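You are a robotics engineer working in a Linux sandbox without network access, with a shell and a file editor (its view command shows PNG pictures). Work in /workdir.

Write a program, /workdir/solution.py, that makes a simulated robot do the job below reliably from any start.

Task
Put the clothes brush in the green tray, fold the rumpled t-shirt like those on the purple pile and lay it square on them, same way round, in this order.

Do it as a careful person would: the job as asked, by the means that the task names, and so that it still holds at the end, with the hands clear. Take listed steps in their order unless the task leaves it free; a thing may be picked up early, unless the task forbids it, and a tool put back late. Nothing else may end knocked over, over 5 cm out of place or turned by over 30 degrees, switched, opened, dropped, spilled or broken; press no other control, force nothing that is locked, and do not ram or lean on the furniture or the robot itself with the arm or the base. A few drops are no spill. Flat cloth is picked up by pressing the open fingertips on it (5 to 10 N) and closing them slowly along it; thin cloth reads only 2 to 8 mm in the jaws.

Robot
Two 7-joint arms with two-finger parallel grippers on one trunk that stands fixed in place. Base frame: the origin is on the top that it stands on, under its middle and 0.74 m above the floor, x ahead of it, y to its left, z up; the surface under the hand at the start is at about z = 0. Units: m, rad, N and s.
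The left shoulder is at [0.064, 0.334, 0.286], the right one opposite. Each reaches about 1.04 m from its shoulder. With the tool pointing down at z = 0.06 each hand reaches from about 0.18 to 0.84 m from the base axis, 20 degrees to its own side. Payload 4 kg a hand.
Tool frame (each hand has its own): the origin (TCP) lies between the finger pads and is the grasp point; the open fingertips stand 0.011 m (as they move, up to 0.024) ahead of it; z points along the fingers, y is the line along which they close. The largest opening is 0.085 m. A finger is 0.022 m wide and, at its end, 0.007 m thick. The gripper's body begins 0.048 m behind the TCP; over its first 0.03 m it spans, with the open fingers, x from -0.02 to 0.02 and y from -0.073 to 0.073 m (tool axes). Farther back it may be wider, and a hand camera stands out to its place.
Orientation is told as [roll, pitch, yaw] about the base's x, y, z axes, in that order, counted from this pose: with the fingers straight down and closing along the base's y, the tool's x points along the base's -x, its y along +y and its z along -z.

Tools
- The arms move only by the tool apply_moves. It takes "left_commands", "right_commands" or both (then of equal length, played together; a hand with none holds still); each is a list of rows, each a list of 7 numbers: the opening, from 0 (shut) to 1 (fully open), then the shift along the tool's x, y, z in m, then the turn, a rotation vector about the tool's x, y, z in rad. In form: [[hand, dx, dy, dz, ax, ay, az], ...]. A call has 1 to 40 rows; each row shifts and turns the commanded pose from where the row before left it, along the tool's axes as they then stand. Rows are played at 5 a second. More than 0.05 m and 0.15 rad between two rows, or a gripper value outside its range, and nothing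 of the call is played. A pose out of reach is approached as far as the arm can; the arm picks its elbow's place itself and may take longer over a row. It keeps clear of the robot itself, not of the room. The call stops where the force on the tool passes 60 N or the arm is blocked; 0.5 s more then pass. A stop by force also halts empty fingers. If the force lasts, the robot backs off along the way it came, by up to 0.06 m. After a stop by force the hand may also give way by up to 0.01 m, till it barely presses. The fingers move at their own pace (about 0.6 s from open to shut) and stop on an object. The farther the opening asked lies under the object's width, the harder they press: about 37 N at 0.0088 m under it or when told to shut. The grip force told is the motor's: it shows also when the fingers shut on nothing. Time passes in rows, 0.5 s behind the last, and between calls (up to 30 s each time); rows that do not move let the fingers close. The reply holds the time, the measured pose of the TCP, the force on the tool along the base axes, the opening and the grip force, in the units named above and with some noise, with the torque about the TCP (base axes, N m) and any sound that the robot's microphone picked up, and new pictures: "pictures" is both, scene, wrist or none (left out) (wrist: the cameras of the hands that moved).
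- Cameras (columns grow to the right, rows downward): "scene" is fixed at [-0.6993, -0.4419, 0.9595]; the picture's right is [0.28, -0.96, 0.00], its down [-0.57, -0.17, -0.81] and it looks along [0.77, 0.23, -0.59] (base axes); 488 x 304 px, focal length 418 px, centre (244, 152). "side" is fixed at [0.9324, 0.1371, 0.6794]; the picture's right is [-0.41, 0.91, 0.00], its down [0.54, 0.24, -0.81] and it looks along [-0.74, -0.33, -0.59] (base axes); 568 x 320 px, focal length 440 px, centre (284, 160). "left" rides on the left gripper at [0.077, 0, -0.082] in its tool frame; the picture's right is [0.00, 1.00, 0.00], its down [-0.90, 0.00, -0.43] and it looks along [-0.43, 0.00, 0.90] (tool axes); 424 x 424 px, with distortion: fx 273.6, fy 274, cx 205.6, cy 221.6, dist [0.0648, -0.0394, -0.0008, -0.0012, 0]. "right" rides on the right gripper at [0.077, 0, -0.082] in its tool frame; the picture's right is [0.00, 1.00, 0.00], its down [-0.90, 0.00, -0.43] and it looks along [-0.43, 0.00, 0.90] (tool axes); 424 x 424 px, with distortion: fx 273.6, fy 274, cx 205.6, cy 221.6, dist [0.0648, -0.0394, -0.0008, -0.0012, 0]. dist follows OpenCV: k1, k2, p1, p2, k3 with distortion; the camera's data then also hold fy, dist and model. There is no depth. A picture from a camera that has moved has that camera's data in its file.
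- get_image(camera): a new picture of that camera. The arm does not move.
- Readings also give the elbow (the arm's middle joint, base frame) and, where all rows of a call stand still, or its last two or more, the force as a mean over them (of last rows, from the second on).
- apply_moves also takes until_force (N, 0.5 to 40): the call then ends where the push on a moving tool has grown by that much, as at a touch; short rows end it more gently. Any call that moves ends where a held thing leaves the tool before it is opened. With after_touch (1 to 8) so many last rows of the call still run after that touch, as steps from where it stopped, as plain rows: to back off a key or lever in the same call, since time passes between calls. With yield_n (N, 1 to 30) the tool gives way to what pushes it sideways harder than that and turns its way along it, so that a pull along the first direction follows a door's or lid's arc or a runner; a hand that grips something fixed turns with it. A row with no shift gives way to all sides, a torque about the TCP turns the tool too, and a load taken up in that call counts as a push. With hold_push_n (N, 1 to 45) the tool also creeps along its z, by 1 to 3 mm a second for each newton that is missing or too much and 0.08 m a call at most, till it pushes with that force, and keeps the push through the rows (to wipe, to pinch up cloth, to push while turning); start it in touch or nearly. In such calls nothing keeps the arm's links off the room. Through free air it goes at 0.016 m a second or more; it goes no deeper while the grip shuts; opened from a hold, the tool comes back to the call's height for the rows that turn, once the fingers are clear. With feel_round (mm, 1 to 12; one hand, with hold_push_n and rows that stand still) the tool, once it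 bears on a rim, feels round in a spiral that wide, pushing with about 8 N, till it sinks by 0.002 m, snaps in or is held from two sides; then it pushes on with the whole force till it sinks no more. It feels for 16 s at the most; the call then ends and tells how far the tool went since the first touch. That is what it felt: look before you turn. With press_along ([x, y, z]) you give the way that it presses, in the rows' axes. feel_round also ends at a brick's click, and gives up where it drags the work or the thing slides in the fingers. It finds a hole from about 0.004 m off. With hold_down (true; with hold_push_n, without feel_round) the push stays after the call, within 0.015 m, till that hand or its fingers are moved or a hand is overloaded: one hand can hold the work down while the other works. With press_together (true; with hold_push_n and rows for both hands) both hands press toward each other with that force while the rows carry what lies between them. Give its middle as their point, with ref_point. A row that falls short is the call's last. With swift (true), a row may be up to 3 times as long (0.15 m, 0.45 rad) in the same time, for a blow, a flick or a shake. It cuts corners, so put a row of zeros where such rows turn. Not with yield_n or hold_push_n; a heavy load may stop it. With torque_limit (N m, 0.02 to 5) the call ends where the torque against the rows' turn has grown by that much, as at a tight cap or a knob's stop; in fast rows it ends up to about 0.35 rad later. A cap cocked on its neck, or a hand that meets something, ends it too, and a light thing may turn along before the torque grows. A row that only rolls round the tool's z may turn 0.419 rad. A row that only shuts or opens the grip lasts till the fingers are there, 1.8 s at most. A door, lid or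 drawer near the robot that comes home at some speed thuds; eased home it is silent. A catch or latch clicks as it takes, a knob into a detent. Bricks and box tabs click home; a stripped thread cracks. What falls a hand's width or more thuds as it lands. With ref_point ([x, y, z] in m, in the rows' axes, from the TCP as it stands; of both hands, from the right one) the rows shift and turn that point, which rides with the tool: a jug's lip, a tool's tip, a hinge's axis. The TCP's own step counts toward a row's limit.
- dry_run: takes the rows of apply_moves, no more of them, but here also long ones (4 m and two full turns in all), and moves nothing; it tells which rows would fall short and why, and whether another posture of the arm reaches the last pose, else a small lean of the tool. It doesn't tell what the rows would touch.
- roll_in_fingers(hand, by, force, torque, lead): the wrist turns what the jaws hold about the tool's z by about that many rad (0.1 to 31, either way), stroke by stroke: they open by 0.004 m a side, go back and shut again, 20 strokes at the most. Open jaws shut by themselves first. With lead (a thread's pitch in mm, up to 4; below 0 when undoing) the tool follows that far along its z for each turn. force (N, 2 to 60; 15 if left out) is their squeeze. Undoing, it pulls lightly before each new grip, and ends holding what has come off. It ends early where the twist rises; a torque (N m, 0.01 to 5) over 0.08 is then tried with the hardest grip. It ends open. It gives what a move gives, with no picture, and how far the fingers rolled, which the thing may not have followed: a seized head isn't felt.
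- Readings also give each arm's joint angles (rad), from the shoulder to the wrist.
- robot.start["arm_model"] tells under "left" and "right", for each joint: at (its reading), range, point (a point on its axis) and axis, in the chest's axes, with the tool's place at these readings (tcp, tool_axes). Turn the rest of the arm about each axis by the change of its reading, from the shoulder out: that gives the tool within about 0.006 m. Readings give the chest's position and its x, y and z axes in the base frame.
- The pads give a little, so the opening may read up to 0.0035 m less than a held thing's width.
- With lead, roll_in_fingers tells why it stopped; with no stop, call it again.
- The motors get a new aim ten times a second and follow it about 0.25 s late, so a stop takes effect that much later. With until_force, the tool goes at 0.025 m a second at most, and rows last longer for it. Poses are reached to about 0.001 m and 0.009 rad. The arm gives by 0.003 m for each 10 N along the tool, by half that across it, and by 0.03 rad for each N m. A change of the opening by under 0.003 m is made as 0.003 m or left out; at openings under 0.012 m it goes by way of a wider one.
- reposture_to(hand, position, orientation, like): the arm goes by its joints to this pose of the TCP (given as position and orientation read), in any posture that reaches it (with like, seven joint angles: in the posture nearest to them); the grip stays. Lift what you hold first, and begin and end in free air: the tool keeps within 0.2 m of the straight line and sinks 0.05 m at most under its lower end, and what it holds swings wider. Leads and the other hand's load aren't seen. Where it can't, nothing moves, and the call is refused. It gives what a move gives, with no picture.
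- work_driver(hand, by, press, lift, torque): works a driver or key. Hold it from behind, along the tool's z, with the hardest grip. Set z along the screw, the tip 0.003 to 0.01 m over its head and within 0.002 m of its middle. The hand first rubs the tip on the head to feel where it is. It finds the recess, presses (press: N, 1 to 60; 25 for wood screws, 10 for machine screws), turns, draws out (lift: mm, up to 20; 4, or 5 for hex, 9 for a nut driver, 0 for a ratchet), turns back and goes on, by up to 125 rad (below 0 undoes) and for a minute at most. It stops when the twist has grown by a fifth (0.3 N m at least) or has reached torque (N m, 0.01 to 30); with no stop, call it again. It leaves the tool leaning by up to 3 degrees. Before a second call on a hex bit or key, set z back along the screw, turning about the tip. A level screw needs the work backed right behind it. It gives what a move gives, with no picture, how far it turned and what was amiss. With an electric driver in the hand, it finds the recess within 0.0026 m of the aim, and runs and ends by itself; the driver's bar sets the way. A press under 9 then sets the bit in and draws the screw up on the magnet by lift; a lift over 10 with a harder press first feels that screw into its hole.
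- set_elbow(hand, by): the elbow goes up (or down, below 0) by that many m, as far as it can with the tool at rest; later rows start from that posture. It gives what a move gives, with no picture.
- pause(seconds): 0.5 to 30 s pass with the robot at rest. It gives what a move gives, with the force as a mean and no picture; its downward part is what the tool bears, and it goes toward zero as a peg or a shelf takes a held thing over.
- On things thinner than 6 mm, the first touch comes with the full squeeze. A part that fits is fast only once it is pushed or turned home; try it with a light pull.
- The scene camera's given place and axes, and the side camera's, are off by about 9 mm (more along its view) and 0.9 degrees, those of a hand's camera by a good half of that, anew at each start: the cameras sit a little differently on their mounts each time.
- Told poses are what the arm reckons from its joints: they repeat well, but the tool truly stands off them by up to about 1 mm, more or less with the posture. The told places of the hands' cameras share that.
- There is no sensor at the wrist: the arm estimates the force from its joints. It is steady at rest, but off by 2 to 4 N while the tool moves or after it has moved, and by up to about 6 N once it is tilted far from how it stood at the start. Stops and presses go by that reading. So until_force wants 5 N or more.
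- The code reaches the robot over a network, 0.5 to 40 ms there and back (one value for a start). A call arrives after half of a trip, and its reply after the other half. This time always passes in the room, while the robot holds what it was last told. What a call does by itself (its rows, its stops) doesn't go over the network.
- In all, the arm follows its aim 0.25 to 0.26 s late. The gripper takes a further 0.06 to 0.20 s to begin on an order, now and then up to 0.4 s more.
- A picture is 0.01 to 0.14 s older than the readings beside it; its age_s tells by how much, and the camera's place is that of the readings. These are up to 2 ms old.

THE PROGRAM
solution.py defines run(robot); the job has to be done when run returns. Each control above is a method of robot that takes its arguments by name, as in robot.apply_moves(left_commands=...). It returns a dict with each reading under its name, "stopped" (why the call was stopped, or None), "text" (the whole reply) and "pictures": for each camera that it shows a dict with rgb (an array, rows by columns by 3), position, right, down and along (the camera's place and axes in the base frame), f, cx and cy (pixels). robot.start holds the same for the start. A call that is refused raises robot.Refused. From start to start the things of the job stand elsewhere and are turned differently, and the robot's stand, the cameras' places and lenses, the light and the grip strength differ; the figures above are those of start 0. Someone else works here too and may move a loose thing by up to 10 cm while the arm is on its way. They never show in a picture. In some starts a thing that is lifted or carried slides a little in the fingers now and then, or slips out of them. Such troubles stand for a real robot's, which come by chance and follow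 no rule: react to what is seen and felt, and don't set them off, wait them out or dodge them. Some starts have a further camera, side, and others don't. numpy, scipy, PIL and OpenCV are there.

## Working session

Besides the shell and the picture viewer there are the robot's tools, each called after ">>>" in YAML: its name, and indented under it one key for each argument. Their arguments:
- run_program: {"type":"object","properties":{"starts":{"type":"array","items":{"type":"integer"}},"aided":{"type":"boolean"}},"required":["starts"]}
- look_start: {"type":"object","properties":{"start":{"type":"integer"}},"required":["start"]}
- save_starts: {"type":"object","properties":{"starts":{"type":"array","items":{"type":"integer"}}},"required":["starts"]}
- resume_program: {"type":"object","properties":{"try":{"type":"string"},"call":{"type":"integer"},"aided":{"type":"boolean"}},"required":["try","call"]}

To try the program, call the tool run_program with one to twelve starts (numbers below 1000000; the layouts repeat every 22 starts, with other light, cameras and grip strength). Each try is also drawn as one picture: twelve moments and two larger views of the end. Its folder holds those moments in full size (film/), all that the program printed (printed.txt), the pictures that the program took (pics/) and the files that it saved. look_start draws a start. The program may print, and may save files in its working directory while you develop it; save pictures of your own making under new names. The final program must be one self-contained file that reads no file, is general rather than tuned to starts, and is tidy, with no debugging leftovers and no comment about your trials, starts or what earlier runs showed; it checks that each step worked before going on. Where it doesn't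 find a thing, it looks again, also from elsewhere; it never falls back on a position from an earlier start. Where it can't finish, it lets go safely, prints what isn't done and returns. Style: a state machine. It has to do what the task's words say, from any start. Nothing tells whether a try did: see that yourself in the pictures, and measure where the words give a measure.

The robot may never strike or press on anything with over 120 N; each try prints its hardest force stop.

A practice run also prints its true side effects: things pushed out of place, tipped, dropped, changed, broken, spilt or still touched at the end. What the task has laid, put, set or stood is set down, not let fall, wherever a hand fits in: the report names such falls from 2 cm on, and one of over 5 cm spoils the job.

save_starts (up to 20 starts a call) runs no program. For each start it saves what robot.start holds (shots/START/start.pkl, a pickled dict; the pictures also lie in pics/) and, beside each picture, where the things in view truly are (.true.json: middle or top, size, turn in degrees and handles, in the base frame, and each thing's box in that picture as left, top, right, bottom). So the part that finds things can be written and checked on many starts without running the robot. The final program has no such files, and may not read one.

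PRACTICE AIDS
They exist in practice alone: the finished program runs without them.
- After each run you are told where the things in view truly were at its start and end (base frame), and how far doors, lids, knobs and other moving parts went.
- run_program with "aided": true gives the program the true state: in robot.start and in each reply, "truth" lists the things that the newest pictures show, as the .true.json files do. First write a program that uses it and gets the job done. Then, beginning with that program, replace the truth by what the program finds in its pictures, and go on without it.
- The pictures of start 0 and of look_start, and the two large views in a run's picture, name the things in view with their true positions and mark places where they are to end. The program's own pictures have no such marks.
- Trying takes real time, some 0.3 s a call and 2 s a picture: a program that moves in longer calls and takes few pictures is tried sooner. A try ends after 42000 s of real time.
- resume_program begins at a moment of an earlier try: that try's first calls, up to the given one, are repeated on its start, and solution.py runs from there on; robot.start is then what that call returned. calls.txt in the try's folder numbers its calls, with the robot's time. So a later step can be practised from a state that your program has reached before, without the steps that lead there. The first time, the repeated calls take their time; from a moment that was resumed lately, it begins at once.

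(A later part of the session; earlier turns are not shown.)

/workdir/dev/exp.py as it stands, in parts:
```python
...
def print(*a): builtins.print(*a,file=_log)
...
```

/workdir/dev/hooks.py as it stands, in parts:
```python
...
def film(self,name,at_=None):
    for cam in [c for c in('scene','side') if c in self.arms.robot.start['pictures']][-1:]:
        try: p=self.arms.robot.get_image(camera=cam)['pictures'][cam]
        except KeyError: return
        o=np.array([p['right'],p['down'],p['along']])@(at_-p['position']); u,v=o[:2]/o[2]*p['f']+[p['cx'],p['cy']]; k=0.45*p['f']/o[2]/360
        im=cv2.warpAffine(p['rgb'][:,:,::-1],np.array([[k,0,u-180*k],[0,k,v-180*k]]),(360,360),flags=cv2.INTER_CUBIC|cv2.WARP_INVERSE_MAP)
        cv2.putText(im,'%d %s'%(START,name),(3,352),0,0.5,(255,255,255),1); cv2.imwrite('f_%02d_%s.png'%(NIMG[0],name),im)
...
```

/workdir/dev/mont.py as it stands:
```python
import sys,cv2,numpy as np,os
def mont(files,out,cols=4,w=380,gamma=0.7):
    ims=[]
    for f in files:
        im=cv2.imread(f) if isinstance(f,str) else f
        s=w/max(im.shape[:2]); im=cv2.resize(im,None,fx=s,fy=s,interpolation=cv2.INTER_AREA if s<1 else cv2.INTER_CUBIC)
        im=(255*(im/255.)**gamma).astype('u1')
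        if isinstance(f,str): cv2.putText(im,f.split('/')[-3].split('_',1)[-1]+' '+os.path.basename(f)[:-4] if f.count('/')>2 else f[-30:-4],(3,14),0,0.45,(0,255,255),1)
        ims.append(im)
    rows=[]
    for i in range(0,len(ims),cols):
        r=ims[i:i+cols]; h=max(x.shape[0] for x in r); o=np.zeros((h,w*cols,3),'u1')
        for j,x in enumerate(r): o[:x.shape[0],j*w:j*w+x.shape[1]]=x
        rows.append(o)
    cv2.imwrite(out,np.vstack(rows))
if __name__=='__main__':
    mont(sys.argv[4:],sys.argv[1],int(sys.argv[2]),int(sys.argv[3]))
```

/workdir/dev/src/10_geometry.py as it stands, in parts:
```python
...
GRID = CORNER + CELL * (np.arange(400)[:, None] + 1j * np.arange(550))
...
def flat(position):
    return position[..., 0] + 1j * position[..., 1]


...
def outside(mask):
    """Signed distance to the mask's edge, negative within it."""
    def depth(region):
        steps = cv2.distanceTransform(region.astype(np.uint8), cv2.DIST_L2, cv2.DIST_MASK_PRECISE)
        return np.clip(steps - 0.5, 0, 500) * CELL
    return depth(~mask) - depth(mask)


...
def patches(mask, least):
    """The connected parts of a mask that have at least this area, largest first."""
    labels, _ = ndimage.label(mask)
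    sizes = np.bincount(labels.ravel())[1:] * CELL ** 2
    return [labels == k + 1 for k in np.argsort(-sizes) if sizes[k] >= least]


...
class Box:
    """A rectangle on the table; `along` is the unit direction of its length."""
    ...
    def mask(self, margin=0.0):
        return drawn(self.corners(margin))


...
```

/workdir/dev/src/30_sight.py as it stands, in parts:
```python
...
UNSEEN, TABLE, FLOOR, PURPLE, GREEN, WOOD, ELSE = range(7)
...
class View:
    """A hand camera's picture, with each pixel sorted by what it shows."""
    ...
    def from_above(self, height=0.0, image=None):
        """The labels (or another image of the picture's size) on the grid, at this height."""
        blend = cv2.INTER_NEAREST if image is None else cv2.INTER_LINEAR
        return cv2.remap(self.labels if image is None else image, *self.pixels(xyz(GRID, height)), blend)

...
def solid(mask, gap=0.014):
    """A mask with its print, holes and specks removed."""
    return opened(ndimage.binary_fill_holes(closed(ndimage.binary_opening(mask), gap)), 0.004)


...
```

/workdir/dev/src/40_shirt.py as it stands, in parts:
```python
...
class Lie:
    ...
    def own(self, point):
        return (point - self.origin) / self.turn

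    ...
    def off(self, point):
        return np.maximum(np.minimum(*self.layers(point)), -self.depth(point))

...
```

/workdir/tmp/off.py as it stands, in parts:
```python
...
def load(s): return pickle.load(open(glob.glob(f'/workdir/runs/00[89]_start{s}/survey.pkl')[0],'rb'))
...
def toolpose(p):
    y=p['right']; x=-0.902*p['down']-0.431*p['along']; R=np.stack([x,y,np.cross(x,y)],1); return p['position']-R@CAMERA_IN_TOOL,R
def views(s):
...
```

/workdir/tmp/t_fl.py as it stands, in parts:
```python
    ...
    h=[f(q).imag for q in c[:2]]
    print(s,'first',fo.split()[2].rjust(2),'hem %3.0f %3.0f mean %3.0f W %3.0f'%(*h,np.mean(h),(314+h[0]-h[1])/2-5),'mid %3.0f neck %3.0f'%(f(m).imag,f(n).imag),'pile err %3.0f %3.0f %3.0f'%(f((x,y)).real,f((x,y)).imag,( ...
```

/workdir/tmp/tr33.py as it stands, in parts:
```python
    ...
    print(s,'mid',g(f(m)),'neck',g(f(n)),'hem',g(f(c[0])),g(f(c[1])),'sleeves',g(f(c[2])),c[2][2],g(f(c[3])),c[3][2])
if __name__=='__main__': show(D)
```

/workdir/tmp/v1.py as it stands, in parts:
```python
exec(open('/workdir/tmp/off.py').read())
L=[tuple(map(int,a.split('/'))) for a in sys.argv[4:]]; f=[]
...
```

```bash
cd /workdir && python3 dev/mont.py tmp/a.png 8 250 $(ls runs/033_start190/d_*.png) && python3 dev/mont.py tmp/b.png 8 250 $(ls runs/033_start182/d_*.png); grep -h "  folded" runs/033_start19[04]/log.txt; grep -A32 "== check_stack" runs/031_start123/log.txt | grep -v repost | cut -c1-190 | head -40
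```

```text
  folded True 1 [101 97 91 90 85] [133 157 156 242 172] y -4 427 print (-0.003,0.274)
  folded False 1 [112 99 85 77 80] [138 166 156 241 172] y -2 423 print (-0.005,0.272)
  folded True 1 [90 86 86 93 90] [147 155 155 228 186] y -9 426 print (0.009,0.277)
  folded False 1 [89 88 88 95 102] [155 157 153 217 187] y -9 423 print (0.008,0.278)
  folded True -1 [96 89 93 96 98] [155 157 156 226 201] y -10 435 print (-0.005,0.282)
== check_stack t 808.3
   t817.1 +1.4 r1 n1 l [0.141 0.054 0.399] F[2 -1 1] w85.3 dq[-0.1 0.0 0.0]  
  stack along -119 106 across -127 88 print (0.006,-0.007)
== take_off t 817.1
The shirt does not lie neatly on the pile.
  plan right (0.231,-0.031) -> (0.371,-0.510) lean 0.00 max 0.71 end 0.25 cost 0.94
picture 15 take_off 0.9
   t834.3 +0.9 r1 n1 r [0.232 -0.031 0.197] F[-1 1 2] w40.0 dq[-0.0 0.0 -0.0]  
   t835.3 +1.0 r1 n2 r [0.232 -0.030 0.127] F[0 0 2] w40.0 dq[-0.0 0.0 -0.0]  
   t837.7 +2.4 r44 n2 until r [0.232 -0.030 0.092] F[-0 -0 6] w40.3 dq[-0.0 0.0 -0.0]  stopped in row 2 (right hand): the force on the tool changed by as much as was asked
   t844.9 +7.2 r210 n5 r [0.231 -0.031 0.094] F[-1 -2 5] w7.1 dq[-0.0 0.0 -0.0]  
   t847.4 +2.5 r49 n9 swift r [0.220 -0.052 0.675] F[2 -0 2] w6.5 dq[-0.0 0.0 0.0]  
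   t852.7 +5.3 r81 n24 swift r [0.372 -0.510 0.035] F[2 5 16] w6.5 dq[0.3 -0.5 0.4]  
   t855.0 +2.3 r46 n1 r [0.371 -0.513 0.038] F[-2 0 3] w23.9 dq[0.3 -0.5 0.4]  
   t855.9 +0.9 r15 n2 r [0.363 -0.539 0.035] F[1 2 6] w24.5 dq[0.3 -0.5 0.4]  
   t857.2 +1.3 r14 n3 r [0.383 -0.542 0.144] F[-1 0 1] w24.5 dq[0.4 -0.6 0.3]  
== inspect t 857.2
   t863.3 +1.2 r1 n1 r [0.337 -0.288 0.559] F[0 2 2] w84.9 dq[0.0 -0.0 -0.0]  
shirt area 0.0432 box 0.297 x 0.189 print 0.0008 views 1 (0.415,-0.434)
== make_out t 863.3
  fit False 45.8
  fit True 27.8
== open_strip t 863.3
== draw_out t 863.3
  plan right (0.490,-0.327) -> (0.371,-0.511) lean 0.00 max 0.82 end 0.26 cost 0.75
```

View /workdir/tmp/a.png

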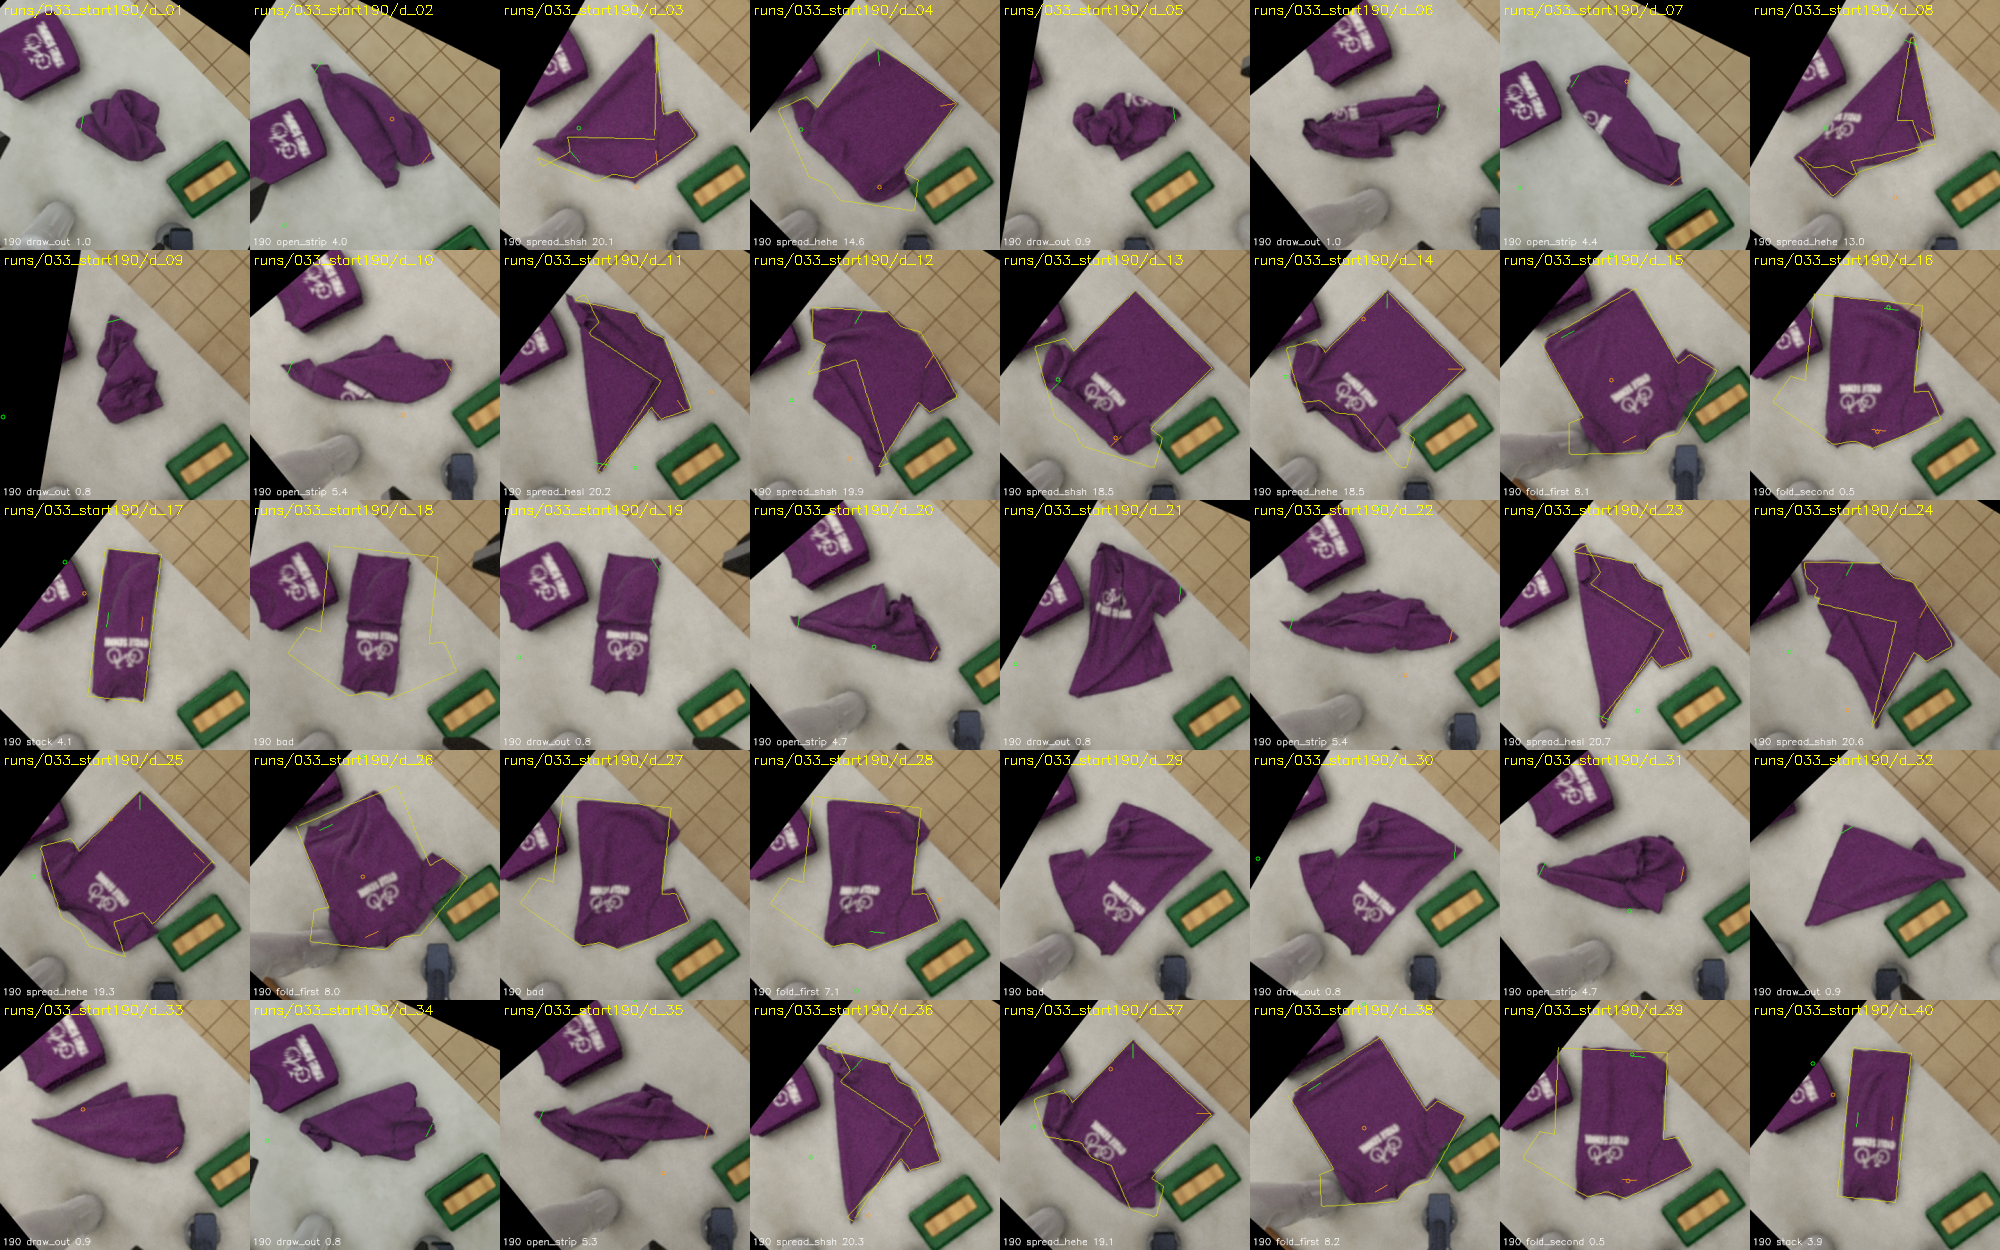

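```bash
cd /workdir && grep -v repost runs/033_start190/log.txt | grep -B9 -A3 "not in the fingers" | cut -c1-230; grep -v repost runs/033_start190/log.txt | grep -B2 -A8 "picture 17" | cut -c1-200; grep -h -E "^[a-z_ ]+: |^Spreading" runs/03[0-3]_start*/log.txt | cut -c1-70 | sort | uniq -c
```

```text
  plan left (0.538,0.108) -> (0.334,0.332) lean 0.00 max 0.65 end 0.37 cost 14.62
  plan right (0.404,-0.090) -> (0.168,0.106) lean 0.00 max 0.23 end 0.20 cost 14.62
picture 4 spread_hehe 14.6
   t302.0 +1.1 r1 n1 l [0.538 0.108 0.133] F[-0 0 1] w40.3 dq[-0.0 0.0 -0.0] r [0.404 -0.090 0.133] F[-1 0 2] w40.3 dq[0.0 -0.0 0.0]  
   t303.3 +1.3 r3 n3 l [0.538 0.108 0.052] F[-0 1 2] w40.3 dq[-0.0 0.0 -0.0] r [0.404 -0.090 0.053] F[0 -0 3] w40.3 dq[0.0 -0.0 0.0]  
   t304.4 +1.1 r14 n3 l [0.539 0.108 0.025] F[-0 0 6] w40.3 dq[-0.0 0.0 -0.0] r [0.404 -0.090 0.025] F[-1 1 7] w40.6 dq[0.0 -0.0 0.0]  
   t311.8 +7.4 r169 n5 l [0.537 0.107 0.026] F[-1 -1 6] w6.7 dq[-0.0 0.0 -0.0] r [0.405 -0.089 0.027] F[-2 -0 5] w6.4 dq[0.0 -0.0 0.0]  
   t314.1 +2.3 r54 n8 swift l [0.472 0.160 0.502] F[-1 -1 2] w6.4 dq[0.1 -0.1 0.0] r [0.346 -0.030 0.502] F[0 -0 1] w3.5 dq[-0.2 0.2 -0.0]  
   t315.9 +1.8 r37 n3 until l [0.489 0.185 0.500] F[1 0 1] w0.0 dq[0.1 -0.1 0.0] r [0.329 -0.056 0.502] F[0 2 1] w3.5 dq[-0.2 0.2 -0.0]  stopped in row 3 (left hand): the held thing left the tool
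spread: the cloth is not in the fingers
   t317.2 +1.3 r24 n1 l [0.489 0.185 0.500] F[1 0 2] w60.2 dq[0.1 -0.1 0.0]  
   t324.8 +0.7 r15 n1 r [0.380 0.068 0.299] F[0 1 4] w3.5 dq[-0.0 0.0 -0.0]  
   t326.6 +1.8 r41 n6 r [0.380 0.068 0.140] F[-0 1 2] w3.5 dq[-0.0 0.0 -0.0]  
--
  plan left (0.597,0.089) -> (0.349,0.332) lean 0.00 max 0.64 end 0.34 cost 12.95
  plan right (0.339,0.041) -> (0.150,0.134) lean 0.00 max 0.24 end 0.20 cost 12.95
picture 8 spread_hehe 13.0
   t499.4 +1.4 r1 n1 l [0.593 0.113 0.134] F[-0 0 2] w39.7 dq[0.0 -0.0 0.0] r [0.339 0.041 0.132] F[-3 -0 3] w40.0 dq[0.0 -0.0 0.0]  
   t501.4 +2.0 r1 n3 l [0.597 0.090 0.054] F[-0 2 1] w39.7 dq[-0.0 0.1 -0.1] r [0.339 0.041 0.052] F[-1 1 2] w40.0 dq[0.0 -0.0 0.0]  
   t503.2 +1.8 r18 n3 l [0.597 0.090 0.024] F[-0 1 2] w39.7 dq[-0.0 0.1 -0.1] r [0.339 0.041 0.025] F[-2 -1 7] w40.3 dq[0.0 -0.0 0.0]  
   t510.5 +7.3 r85 n5 l [0.597 0.089 0.025] F[-1 1 5] w3.2 dq[-0.0 0.1 -0.1] r [0.340 0.042 0.027] F[-0 0 7] w5.1 dq[0.0 -0.0 0.0]  
   t512.8 +2.3 r22 n8 swift l [0.523 0.150 0.503] F[-0 1 1] w3.2 dq[-0.1 0.2 -0.1] r [0.300 0.105 0.502] F[-1 -0 3] w4.8 dq[-0.1 0.2 -0.1]  
   t514.7 +1.9 r24 n3 until l [0.553 0.156 0.503] F[-0 1 0] w3.2 dq[-0.1 0.2 -0.1] r [0.271 0.100 0.502] F[-0 2 1] w0.0 dq[-0.1 0.2 -0.1]  stopped in row 3 (right hand): the held thing left the tool
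spread: the cloth is not in the fingers
   t516.0 +1.3 r17 n1 r [0.272 0.100 0.502] F[-0 2 1] w59.5 dq[-0.1 0.2 -0.1]  
   t527.2 +0.8 r18 n1 l [0.380 0.068 0.300] F[-0 1 -0] w3.2 dq[-0.0 0.1 -0.0]  
   t528.9 +1.7 r45 n6 l [0.380 0.068 0.140] F[0 1 2] w3.2 dq[0.0 -0.0 0.0]  
  plan left (0.429,0.217) -> (0.596,0.340) lean 0.00 max 0.40 end 0.40 cost 4.09
  plan right (0.417,0.118) -> (0.506,0.283) lean 0.65 max 0.85 end 0.65 cost 4.09
picture 17 stack 4.1
   t948.4 +1.1 r1 n1 l [0.430 0.217 0.131] F[-0 1 2] w52.5 dq[-0.0 0.0 -0.0] r [0.409 0.046 0.134] F[-2 1 2] w51.8 dq[-0.0 0.1 -0.0]  
   t950.4 +2.0 r3 n3 l [0.429 0.217 0.052] F[-1 2 1] w52.5 dq[-0.0 0.0 -0.0] r [0.417 0.112 0.055] F[-2 -0 2] w52.5 dq[-0.1 0.1 -0.0]  
   t951.5 +1.1 r8 n3 l [0.430 0.217 0.024] F[-0 2 7] w52.8 dq[-0.0 0.0 -0.0] r [0.417 0.112 0.026] F[-1 2 5] w52.5 dq[-0.1 0.1 0.0]  
   t955.1 +3.6 r41 n5 l [0.430 0.217 0.027] F[-1 1 9] w3.5 dq[-0.0 0.0 -0.0] r [0.418 0.111 0.028] F[-2 2 5] w3.8 dq[-0.1 0.1 0.0]  
   t957.1 +2.0 r28 n1 l [0.431 0.216 0.028] F[-1 2 1] w24.3 dq[-0.0 0.0 -0.0] r [0.417 0.111 0.028] F[-2 2 5] w24.0 dq[-0.1 0.1 0.0]  
   t957.8 +0.7 r8 n1 l [0.431 0.216 0.026] F[-2 2 11] w25.0 dq[-0.0 0.0 -0.0] r [0.417 0.111 0.027] F[-2 2 8] w24.0 dq[-0.1 0.1 0.0]  
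   t960.0 +2.2 r11 n4 l [0.429 0.218 0.131] F[0 2 2] w24.3 dq[-0.0 0.1 -0.0] r [0.409 0.046 0.134] F[-1 2 2] w24.0 dq[-0.0 0.1 -0.0]  
== check_strip t 960.0
     21 Spreading the shirt again: the first side fold is off
      1 Spreading the shirt again: the second side cannot be reached
      8 Spreading the shirt again: the side folds are off
      1 draw_out: stopped in row 3 (right hand): the held thing left the tool;
      1 draw_out: stopped in row 6 (right hand): the held thing left the tool;
      2 fold_first: a pose was out of reach
      1 letting go: a move was refused (row 1 steps farther than a row can; no
      1 letting go: a pose was out of reach
      2 open_strip: the cloth is not in the fingers
      1 place_brush: stopped (right hand): the held thing left the tool; the c
      1 spread: a pose was out of reach
      1 spread: stopped in row 10 (left hand): the held thing left the tool; t
      1 spread: stopped in row 12 (right hand): the force on the tool passed i
      1 spread: stopped in row 16 (right hand): the arm was blocked; the comma
      1 spread: stopped in row 18 (left hand): the arm was blocked (hand on so
      2 spread: stopped in row 3 (left hand): the held thing left the tool; th
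      2 spread: stopped in row 3 (right hand): the held thing left the tool; t
      1 spread: stopped in row 9 (left hand): the held thing left the tool; th
      6 spread: the cloth is not in the fingers
     21 take_brush: the brush has been moved
```

View /workdir/tmp/b.png

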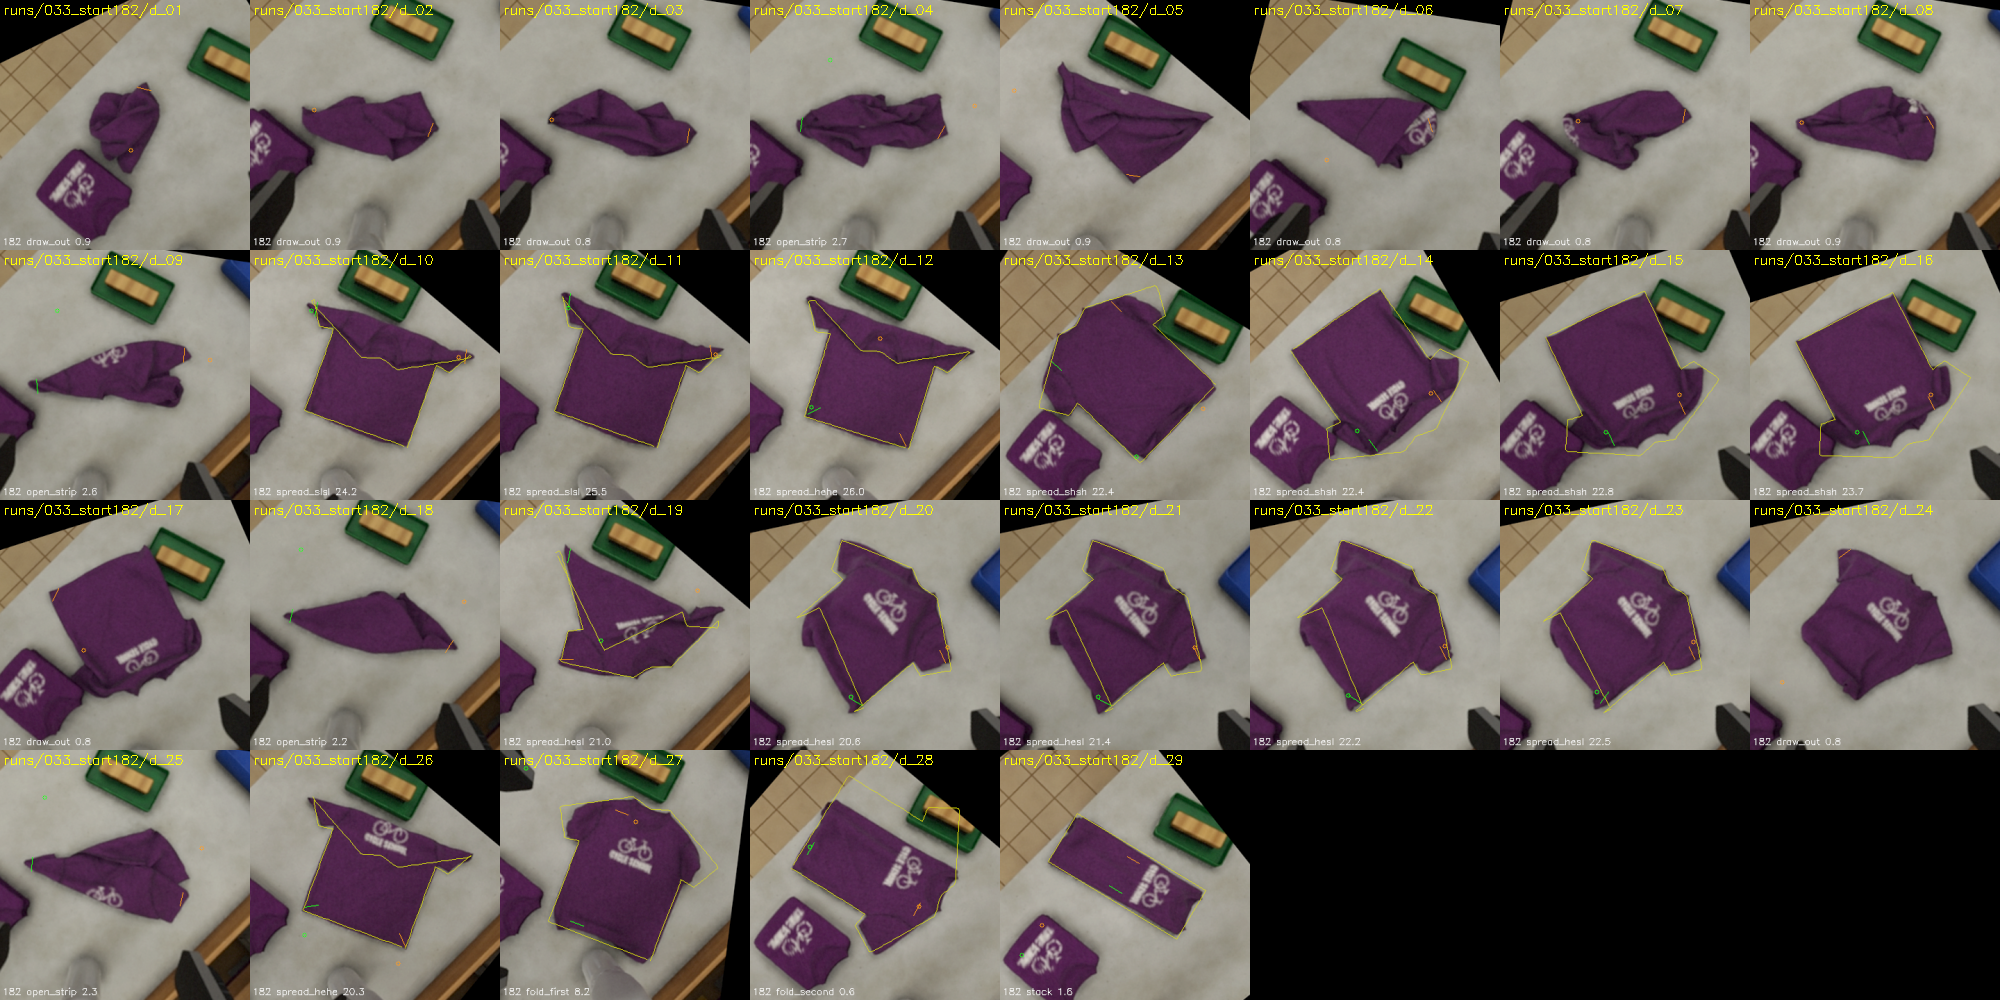

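```bash
cd /workdir && cat > tmp/t_rep.py <<'EOF'
import glob,re,collections,numpy as np
R=collections.defaultdict(list); U=collections.defaultdict(list); W=[]
for f in sorted(glob.glob('runs/03[0-3]_start*/log.txt')):
    L=open(f).read().split('\n'); seq=[]; kind=None
    for i,l in enumerate(L):
        if l.startswith('picture'):
            kind=l.split()[2].replace('slhe','hesl'); seq.append(kind)
            if kind=='stack':
                w=[re.findall(r' w([\d.]+)',x) for x in L[i:i+14] if ' n5 ' in x]; W.append((f[5:17],w[-1] if w else None))
        if ' until l ' in l and ' r [' in l and kind:
            p=[np.array(x.split(),float) for x in re.findall(r' [lr] \[([^\]]+)\]',l)]
            if p[0][2]>0.2:
                w=list(map(float,re.findall(r' w([\d.]+)',L[i-1])))
                U[kind].append((round(1e3*np.linalg.norm(p[0]-p[1])),'SLIP' if 'left the tool' in l or ' w0.' in l else 'f' if 'force' in l else '-',max(w,default=0),f[5:8]))
    for i in range(1,len(seq)-1):
        if seq[i].startswith('spread'):
            n=0
            while i-1-n>=0 and seq[i-1-n]==seq[i]: n+=1
            R[seq[i][7:],min(n,2) if n else 'after '+seq[i-1][-4:]].append(seq[i+1]=='fold_first')
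for k in sorted(R,key=str): print(k,sum(R[k]),'/',len(R[k]))
for k in U:
    u=[x for x in U[k] if x[3]>='032']
    print(k,len(u),'free',np.percentile([x[0] for x in u if x[1]=='-'] or [0],[0,50,100]),'force',sorted(x[0] for x in u if x[1]=='f'),'slips',[x for x in U[k] if x[1]=='SLIP'])
print([(a[:3]+a[9:],b) for a,b in W])
EOF
python3 tmp/t_rep.py
```

```text
('hehe', 'after bad') 3 / 4
('hehe', 'after hesl') 2 / 8
('hehe', 'after shsh') 17 / 32
('hehe', 'after slsl') 10 / 29
('hehe', 'after trip') 4 / 18
('hehe', 1) 7 / 23
('hehe', 2) 1 / 6
('hesl', 'after _out') 0 / 2
('hesl', 'after bad') 5 / 9
('hesl', 'after hehe') 1 / 5
('hesl', 'after irst') 1 / 1
('hesl', 'after shsh') 3 / 5
('hesl', 'after slsl') 0 / 1
('hesl', 'after trip') 0 / 24
('hesl', 1) 1 / 7
('hesl', 2) 0 / 4
('shsh', 'after hehe') 2 / 22
('shsh', 'after hesl') 2 / 12
('shsh', 'after slsl') 0 / 2
('shsh', 'after trip') 4 / 18
('shsh', 1) 0 / 5
('shsh', 2) 1 / 3
('slsl', 'after _out') 0 / 3
('slsl', 'after hesl') 0 / 7
('slsl', 'after trip') 0 / 22
('slsl', 1) 0 / 9
('slsl', 2) 0 / 2
open_strip 49 free [463.  489.5 545. ] force [392, 434, 441, 445, 455, 465, 465, 465, 469, 469, 474, 491, 497, 506, 517, 518] slips [(536, 'SLIP', 7.1, '031'), (468, 'SLIP', 5.6, '032')]
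spread_hehe 52 free [284. 288. 291.] force [241, 241, 243, 243, 244, 245, 246, 247, 248, 253, 256, 257, 258, 260, 263, 263, 266, 268, 268, 270, 270, 270, 273, 274, 274, 275, 275, 276, 277, 277, 279, 281, 283, 284, 288, 288] slips [(253, 'SLIP', 3.3, '032'), (287, 'SLIP', 5.3, '032'), (289, 'SLIP', 6.4, '033'), (288, 'SLIP', 4.8, '033')]
spread_shsh 38 free [238. 245. 248.] force [231, 240] slips []
spread_hesl 24 free [315.  319.5 324. ] force [316, 319] slips [(304, 'SLIP', 2.7, '030')]
spread_slsl 22 free [447.  451.5 454. ] force [396, 400, 406, 436] slips []
[('030112', ['5.6', '6.3']), ('030114', ['6.3', '8.1']), ('030115', ['6.5', '5.1']), ('030117', ['6.5', '6.7']), ('030121', ['7.9', '7.6']), ('031123', ['6.5', '7.1']), ('031124', ['7.5', '7.3']), ('031125', ['4.8', '8.4']), ('031126', ['5.3', '7.6']), ('031127', ['8.2', '5.9']), ('031128', ['5.1', '6.2']), ('031129', ['8.7', '6.5']), ('031130', ['7.3', '7.3']), ('031132', ['8.5', '5.9']), ('031138', ['6.3', '6.6']), ('032155', ['7.7', '8.8']), ('032156', ['6.3', '6.3']), ('032158', ['5.9', '8.4']), ('032159', ['6.0', '7.1']), ('032161', ['8.4', '6.0']), ('032162', ['7.7', '5.3']), ('032163', ['6.9', '5.9']), ('032164', ['6.3', '7.6']), ('032165', ['6.3', '6.7']), ('032175', ['6.8', '8.5']), ('033176', ['6.3', '6.3']), ('033182', ['6.4', '6.4']), ('033188', ['6.1', '6.8']), ('033189', ['6.8', '6.0']), ('033190', ['3.5', '3.8']), ('033190', ['7.0', '6.4']), ('033191', ['6.1', '8.3']), ('033192', ['7.6', '6.8']), ('033193', ['6.8', '5.9']), ('033194', ['7.1', '6.5']), ('033195', ['7.2', '8.4']), ('033196', ['6.4', '7.3'])]
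```

```bash
cd /workdir && python3 -c "
import cv2
im=cv2.imread('runs/033_start191/film.png'); print(im.shape)"
```

```text
(1000, 1280, 3)
```

View /workdir/runs/033_start191/film.png

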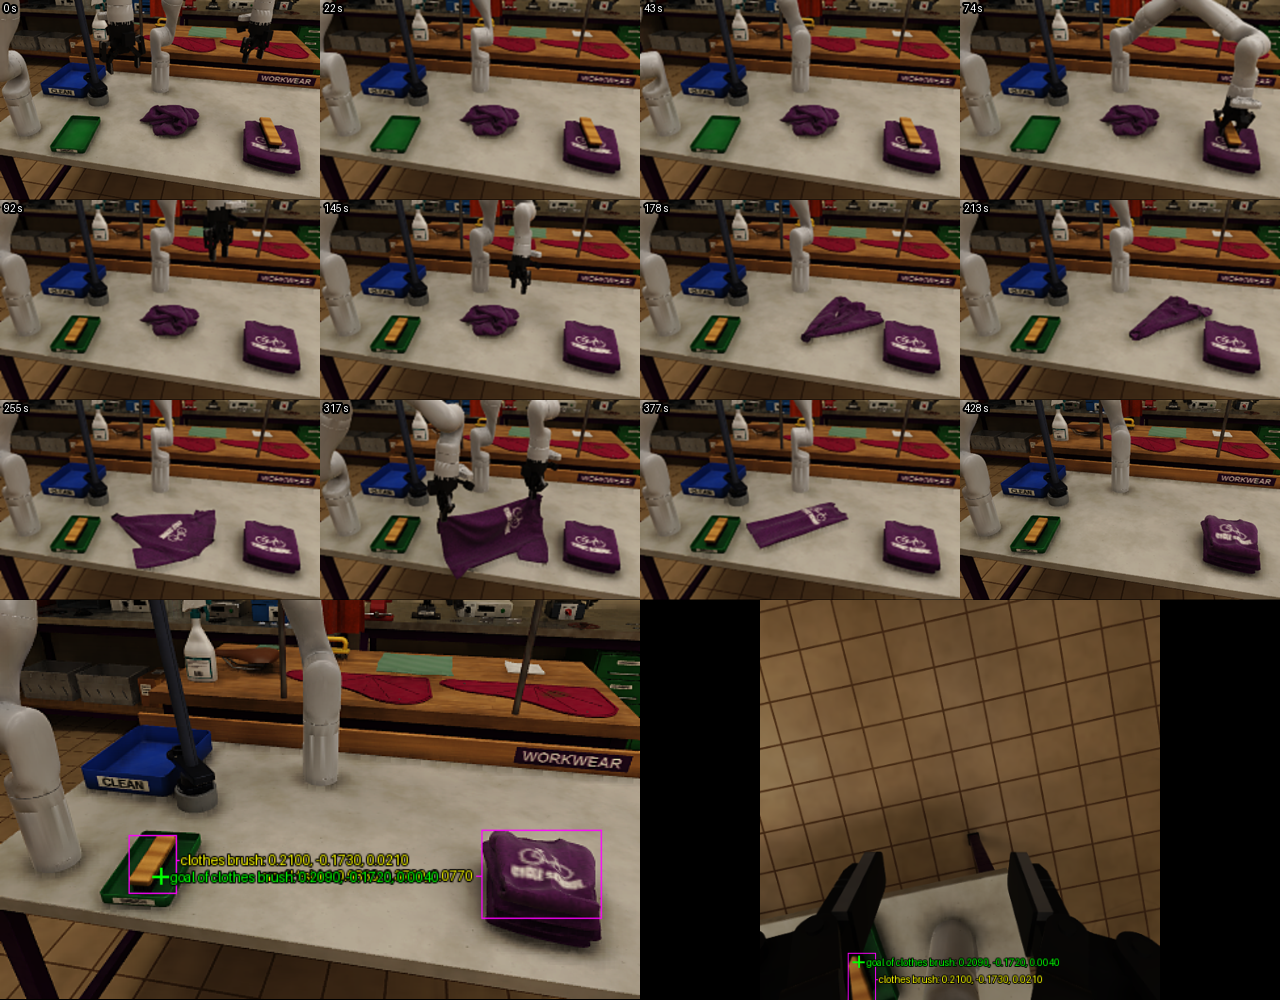

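```bash
cd /workdir && cat > tmp/t_ck.py <<'EOF'
exec(open('/workdir/tmp/off.py').read())
sys.path.insert(0,'/workdir/tmp'); from tr33 import D
def pview(f):
    p,ax,lab,pile=pickle.load(open(f,'rb')); v=View.__new__(View); v.picture=p; v.axes=ax; v.labels=lab; v.position=np.array(p['position']); return v,Box(**pile)
if __name__=='__main__':
  for f in sorted(glob.glob('/workdir/runs/%s_start*/p_*after.pkl'%sys.argv[1])):
    v,pile=pview(f); s=int(f.split('start')[1].split('/')[0]); own=lambda z:(z-pile.centre)/pile.along*1e3
    L=v.from_above(0.086); e=own(GRID[pile.mask(-0.005)&np.isin(L,(TABLE,ELSE))&(outside(solid(L==PURPLE))<-0.008)]); c=e.mean(); ang=np.degrees(np.angle(-((e-c)**2).mean())/2)
    L=v.from_above(0.074); o=own(GRID[patches(solid(L==PURPLE)&pile.mask(0.1),0)[0]])
    prof=[[int((sd*o.imag)[np.abs(o.real-x)<6].max(initial=0)) for x in(-90,-45,0,30,55,70,85)] for sd in(1,-1)]
    t=''
    if s in D: p,m,cc,n=D[s]; t='neck %3.0f'%own(complex(*n)).imag
    print(f[14:17],s,'cam (%4.0f,%4.0f)'%(own(flat(v.position)).real,own(flat(v.position)).imag),'print %4.0f %4.0f ang %5.1f'%(c.real,c.imag,ang),'est %3.0f'%(c.imag-3+120*np.radians(ang)),t,'along %4.0f %4.0f'%(o.real.min(),o.real.max()),prof)
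EOF
python3 tmp/t_ck.py '03[23]'
```

```text
032 155 cam (  13, -48) print  -36    4 ang  11.3 est  25  along -120  106 [[76, 89, 97, 99, 102, 101, 86], [80, 83, 85, 86, 85, 86, 78]]
032 156 cam ( -21,  50) print  -23    3 ang   0.7 est   1  along -107  121 [[78, 81, 83, 89, 90, 89, 90], [77, 87, 93, 97, 99, 98, 96]]
032 158 cam (   6, 149) print  -33    2 ang  -6.3 est -15  along -119  115 [[87, 93, 94, 95, 93, 97, 96], [82, 90, 98, 103, 106, 106, 105]]
032 161 cam ( -47,  28) print  -28  -13 ang  -4.8 est -26  along -113  120 [[78, 79, 82, 83, 81, 82, 76], [81, 92, 100, 106, 113, 114, 113]]
032 162 cam (  55, -46) print  -24    6 ang  -9.8 est -17  along -109  125 [[76, 81, 84, 87, 89, 92, 90], [78, 85, 91, 100, 102, 103, 101]]
032 163 cam ( -27, 142) print  -15   -5 ang   8.6 est   9  along -103  115 [[84, 91, 92, 96, 91, 92, 87], [75, 81, 86, 88, 92, 92, 89]]
032 164 cam (  82, 145) print  -43    7 ang   7.8 est  20  along -131  111 [[84, 96, 109, 116, 114, 106, 101], [85, 82, 83, 83, 82, 86, 81]]
032 165 cam ( -49, -96) print  -28  -11 ang  -4.3 est -23  along -128  110 [[84, 76, 77, 78, 78, 79, 74], [93, 99, 112, 118, 118, 115, 108]]
032 175 cam (  47, -24) print  -21   10 ang  -4.0 est  -1  along -107  132 [[82, 80, 83, 85, 88, 88, 88], [80, 85, 90, 93, 99, 101, 100]]
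033 176 cam (-117, 157) print  -24   -9 ang   4.8 est  -2 neck  -4 along -112  132 [[89, 94, 96, 100, 103, 101, 102], [91, 93, 100, 101, 105, 105, 106]]
033 182 cam (  24, -67) print  -39    3 ang  -0.4 est  -1 neck  -3 along -117  106 [[81, 86, 90, 94, 97, 96, 91], [86, 86, 88, 88, 87, 88, 87]]
033 188 cam (-101, -82) print  -27    1 ang   0.7 est  -1 neck -12 along -112  112 [[79, 82, 84, 87, 88, 89, 86], [87, 89, 93, 95, 94, 94, 97]]
033 189 cam ( -48,  32) print   -9   -3 ang   0.9 est  -4 neck  -9 along -105  113 [[76, 79, 81, 82, 81, 82, 79], [74, 80, 82, 86, 87, 89, 88]]
033 190 cam ( -84, -38) print  -37    8 ang   2.2 est  10 neck  15 along -114  107 [[78, 80, 85, 89, 93, 93, 95], [88, 93, 98, 101, 103, 96, 87]]
033 191 cam (  33, -18) print  -29   -2 ang   3.6 est   2 neck  10 along -116  117 [[70, 80, 90, 93, 96, 94, 84], [86, 87, 90, 93, 94, 95, 93]]
033 192 cam (  16, 150) print  -27   -3 ang   2.4 est  -1 neck  -6 along -115  119 [[83, 94, 106, 111, 106, 99, 101], [84, 88, 93, 93, 94, 96, 94]]
033 193 cam (  19, 173) print  -23   16 ang   3.6 est  20 neck   4 along -121  118 [[92, 101, 114, 120, 115, 103, 101], [75, 79, 82, 83, 84, 81, 78]]
033 194 cam (  32,  68) print  -31  -15 ang  -0.4 est -19 neck -42 along -115  119 [[87, 89, 90, 92, 93, 93, 90], [78, 85, 98, 100, 101, 102, 101]]
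033 195 cam ( -22,  38) print  -35    3 ang   3.2 est   7 neck  -1 along -107  121 [[82, 83, 91, 95, 101, 100, 93], [77, 78, 80, 83, 87, 86, 86]]
033 196 cam ( -46, -35) print  -28   -7 ang   2.8 est  -5 neck  -9 along -116  119 [[86, 87, 92, 101, 104, 106, 97], [85, 89, 88, 90, 93, 93, 91]]
```

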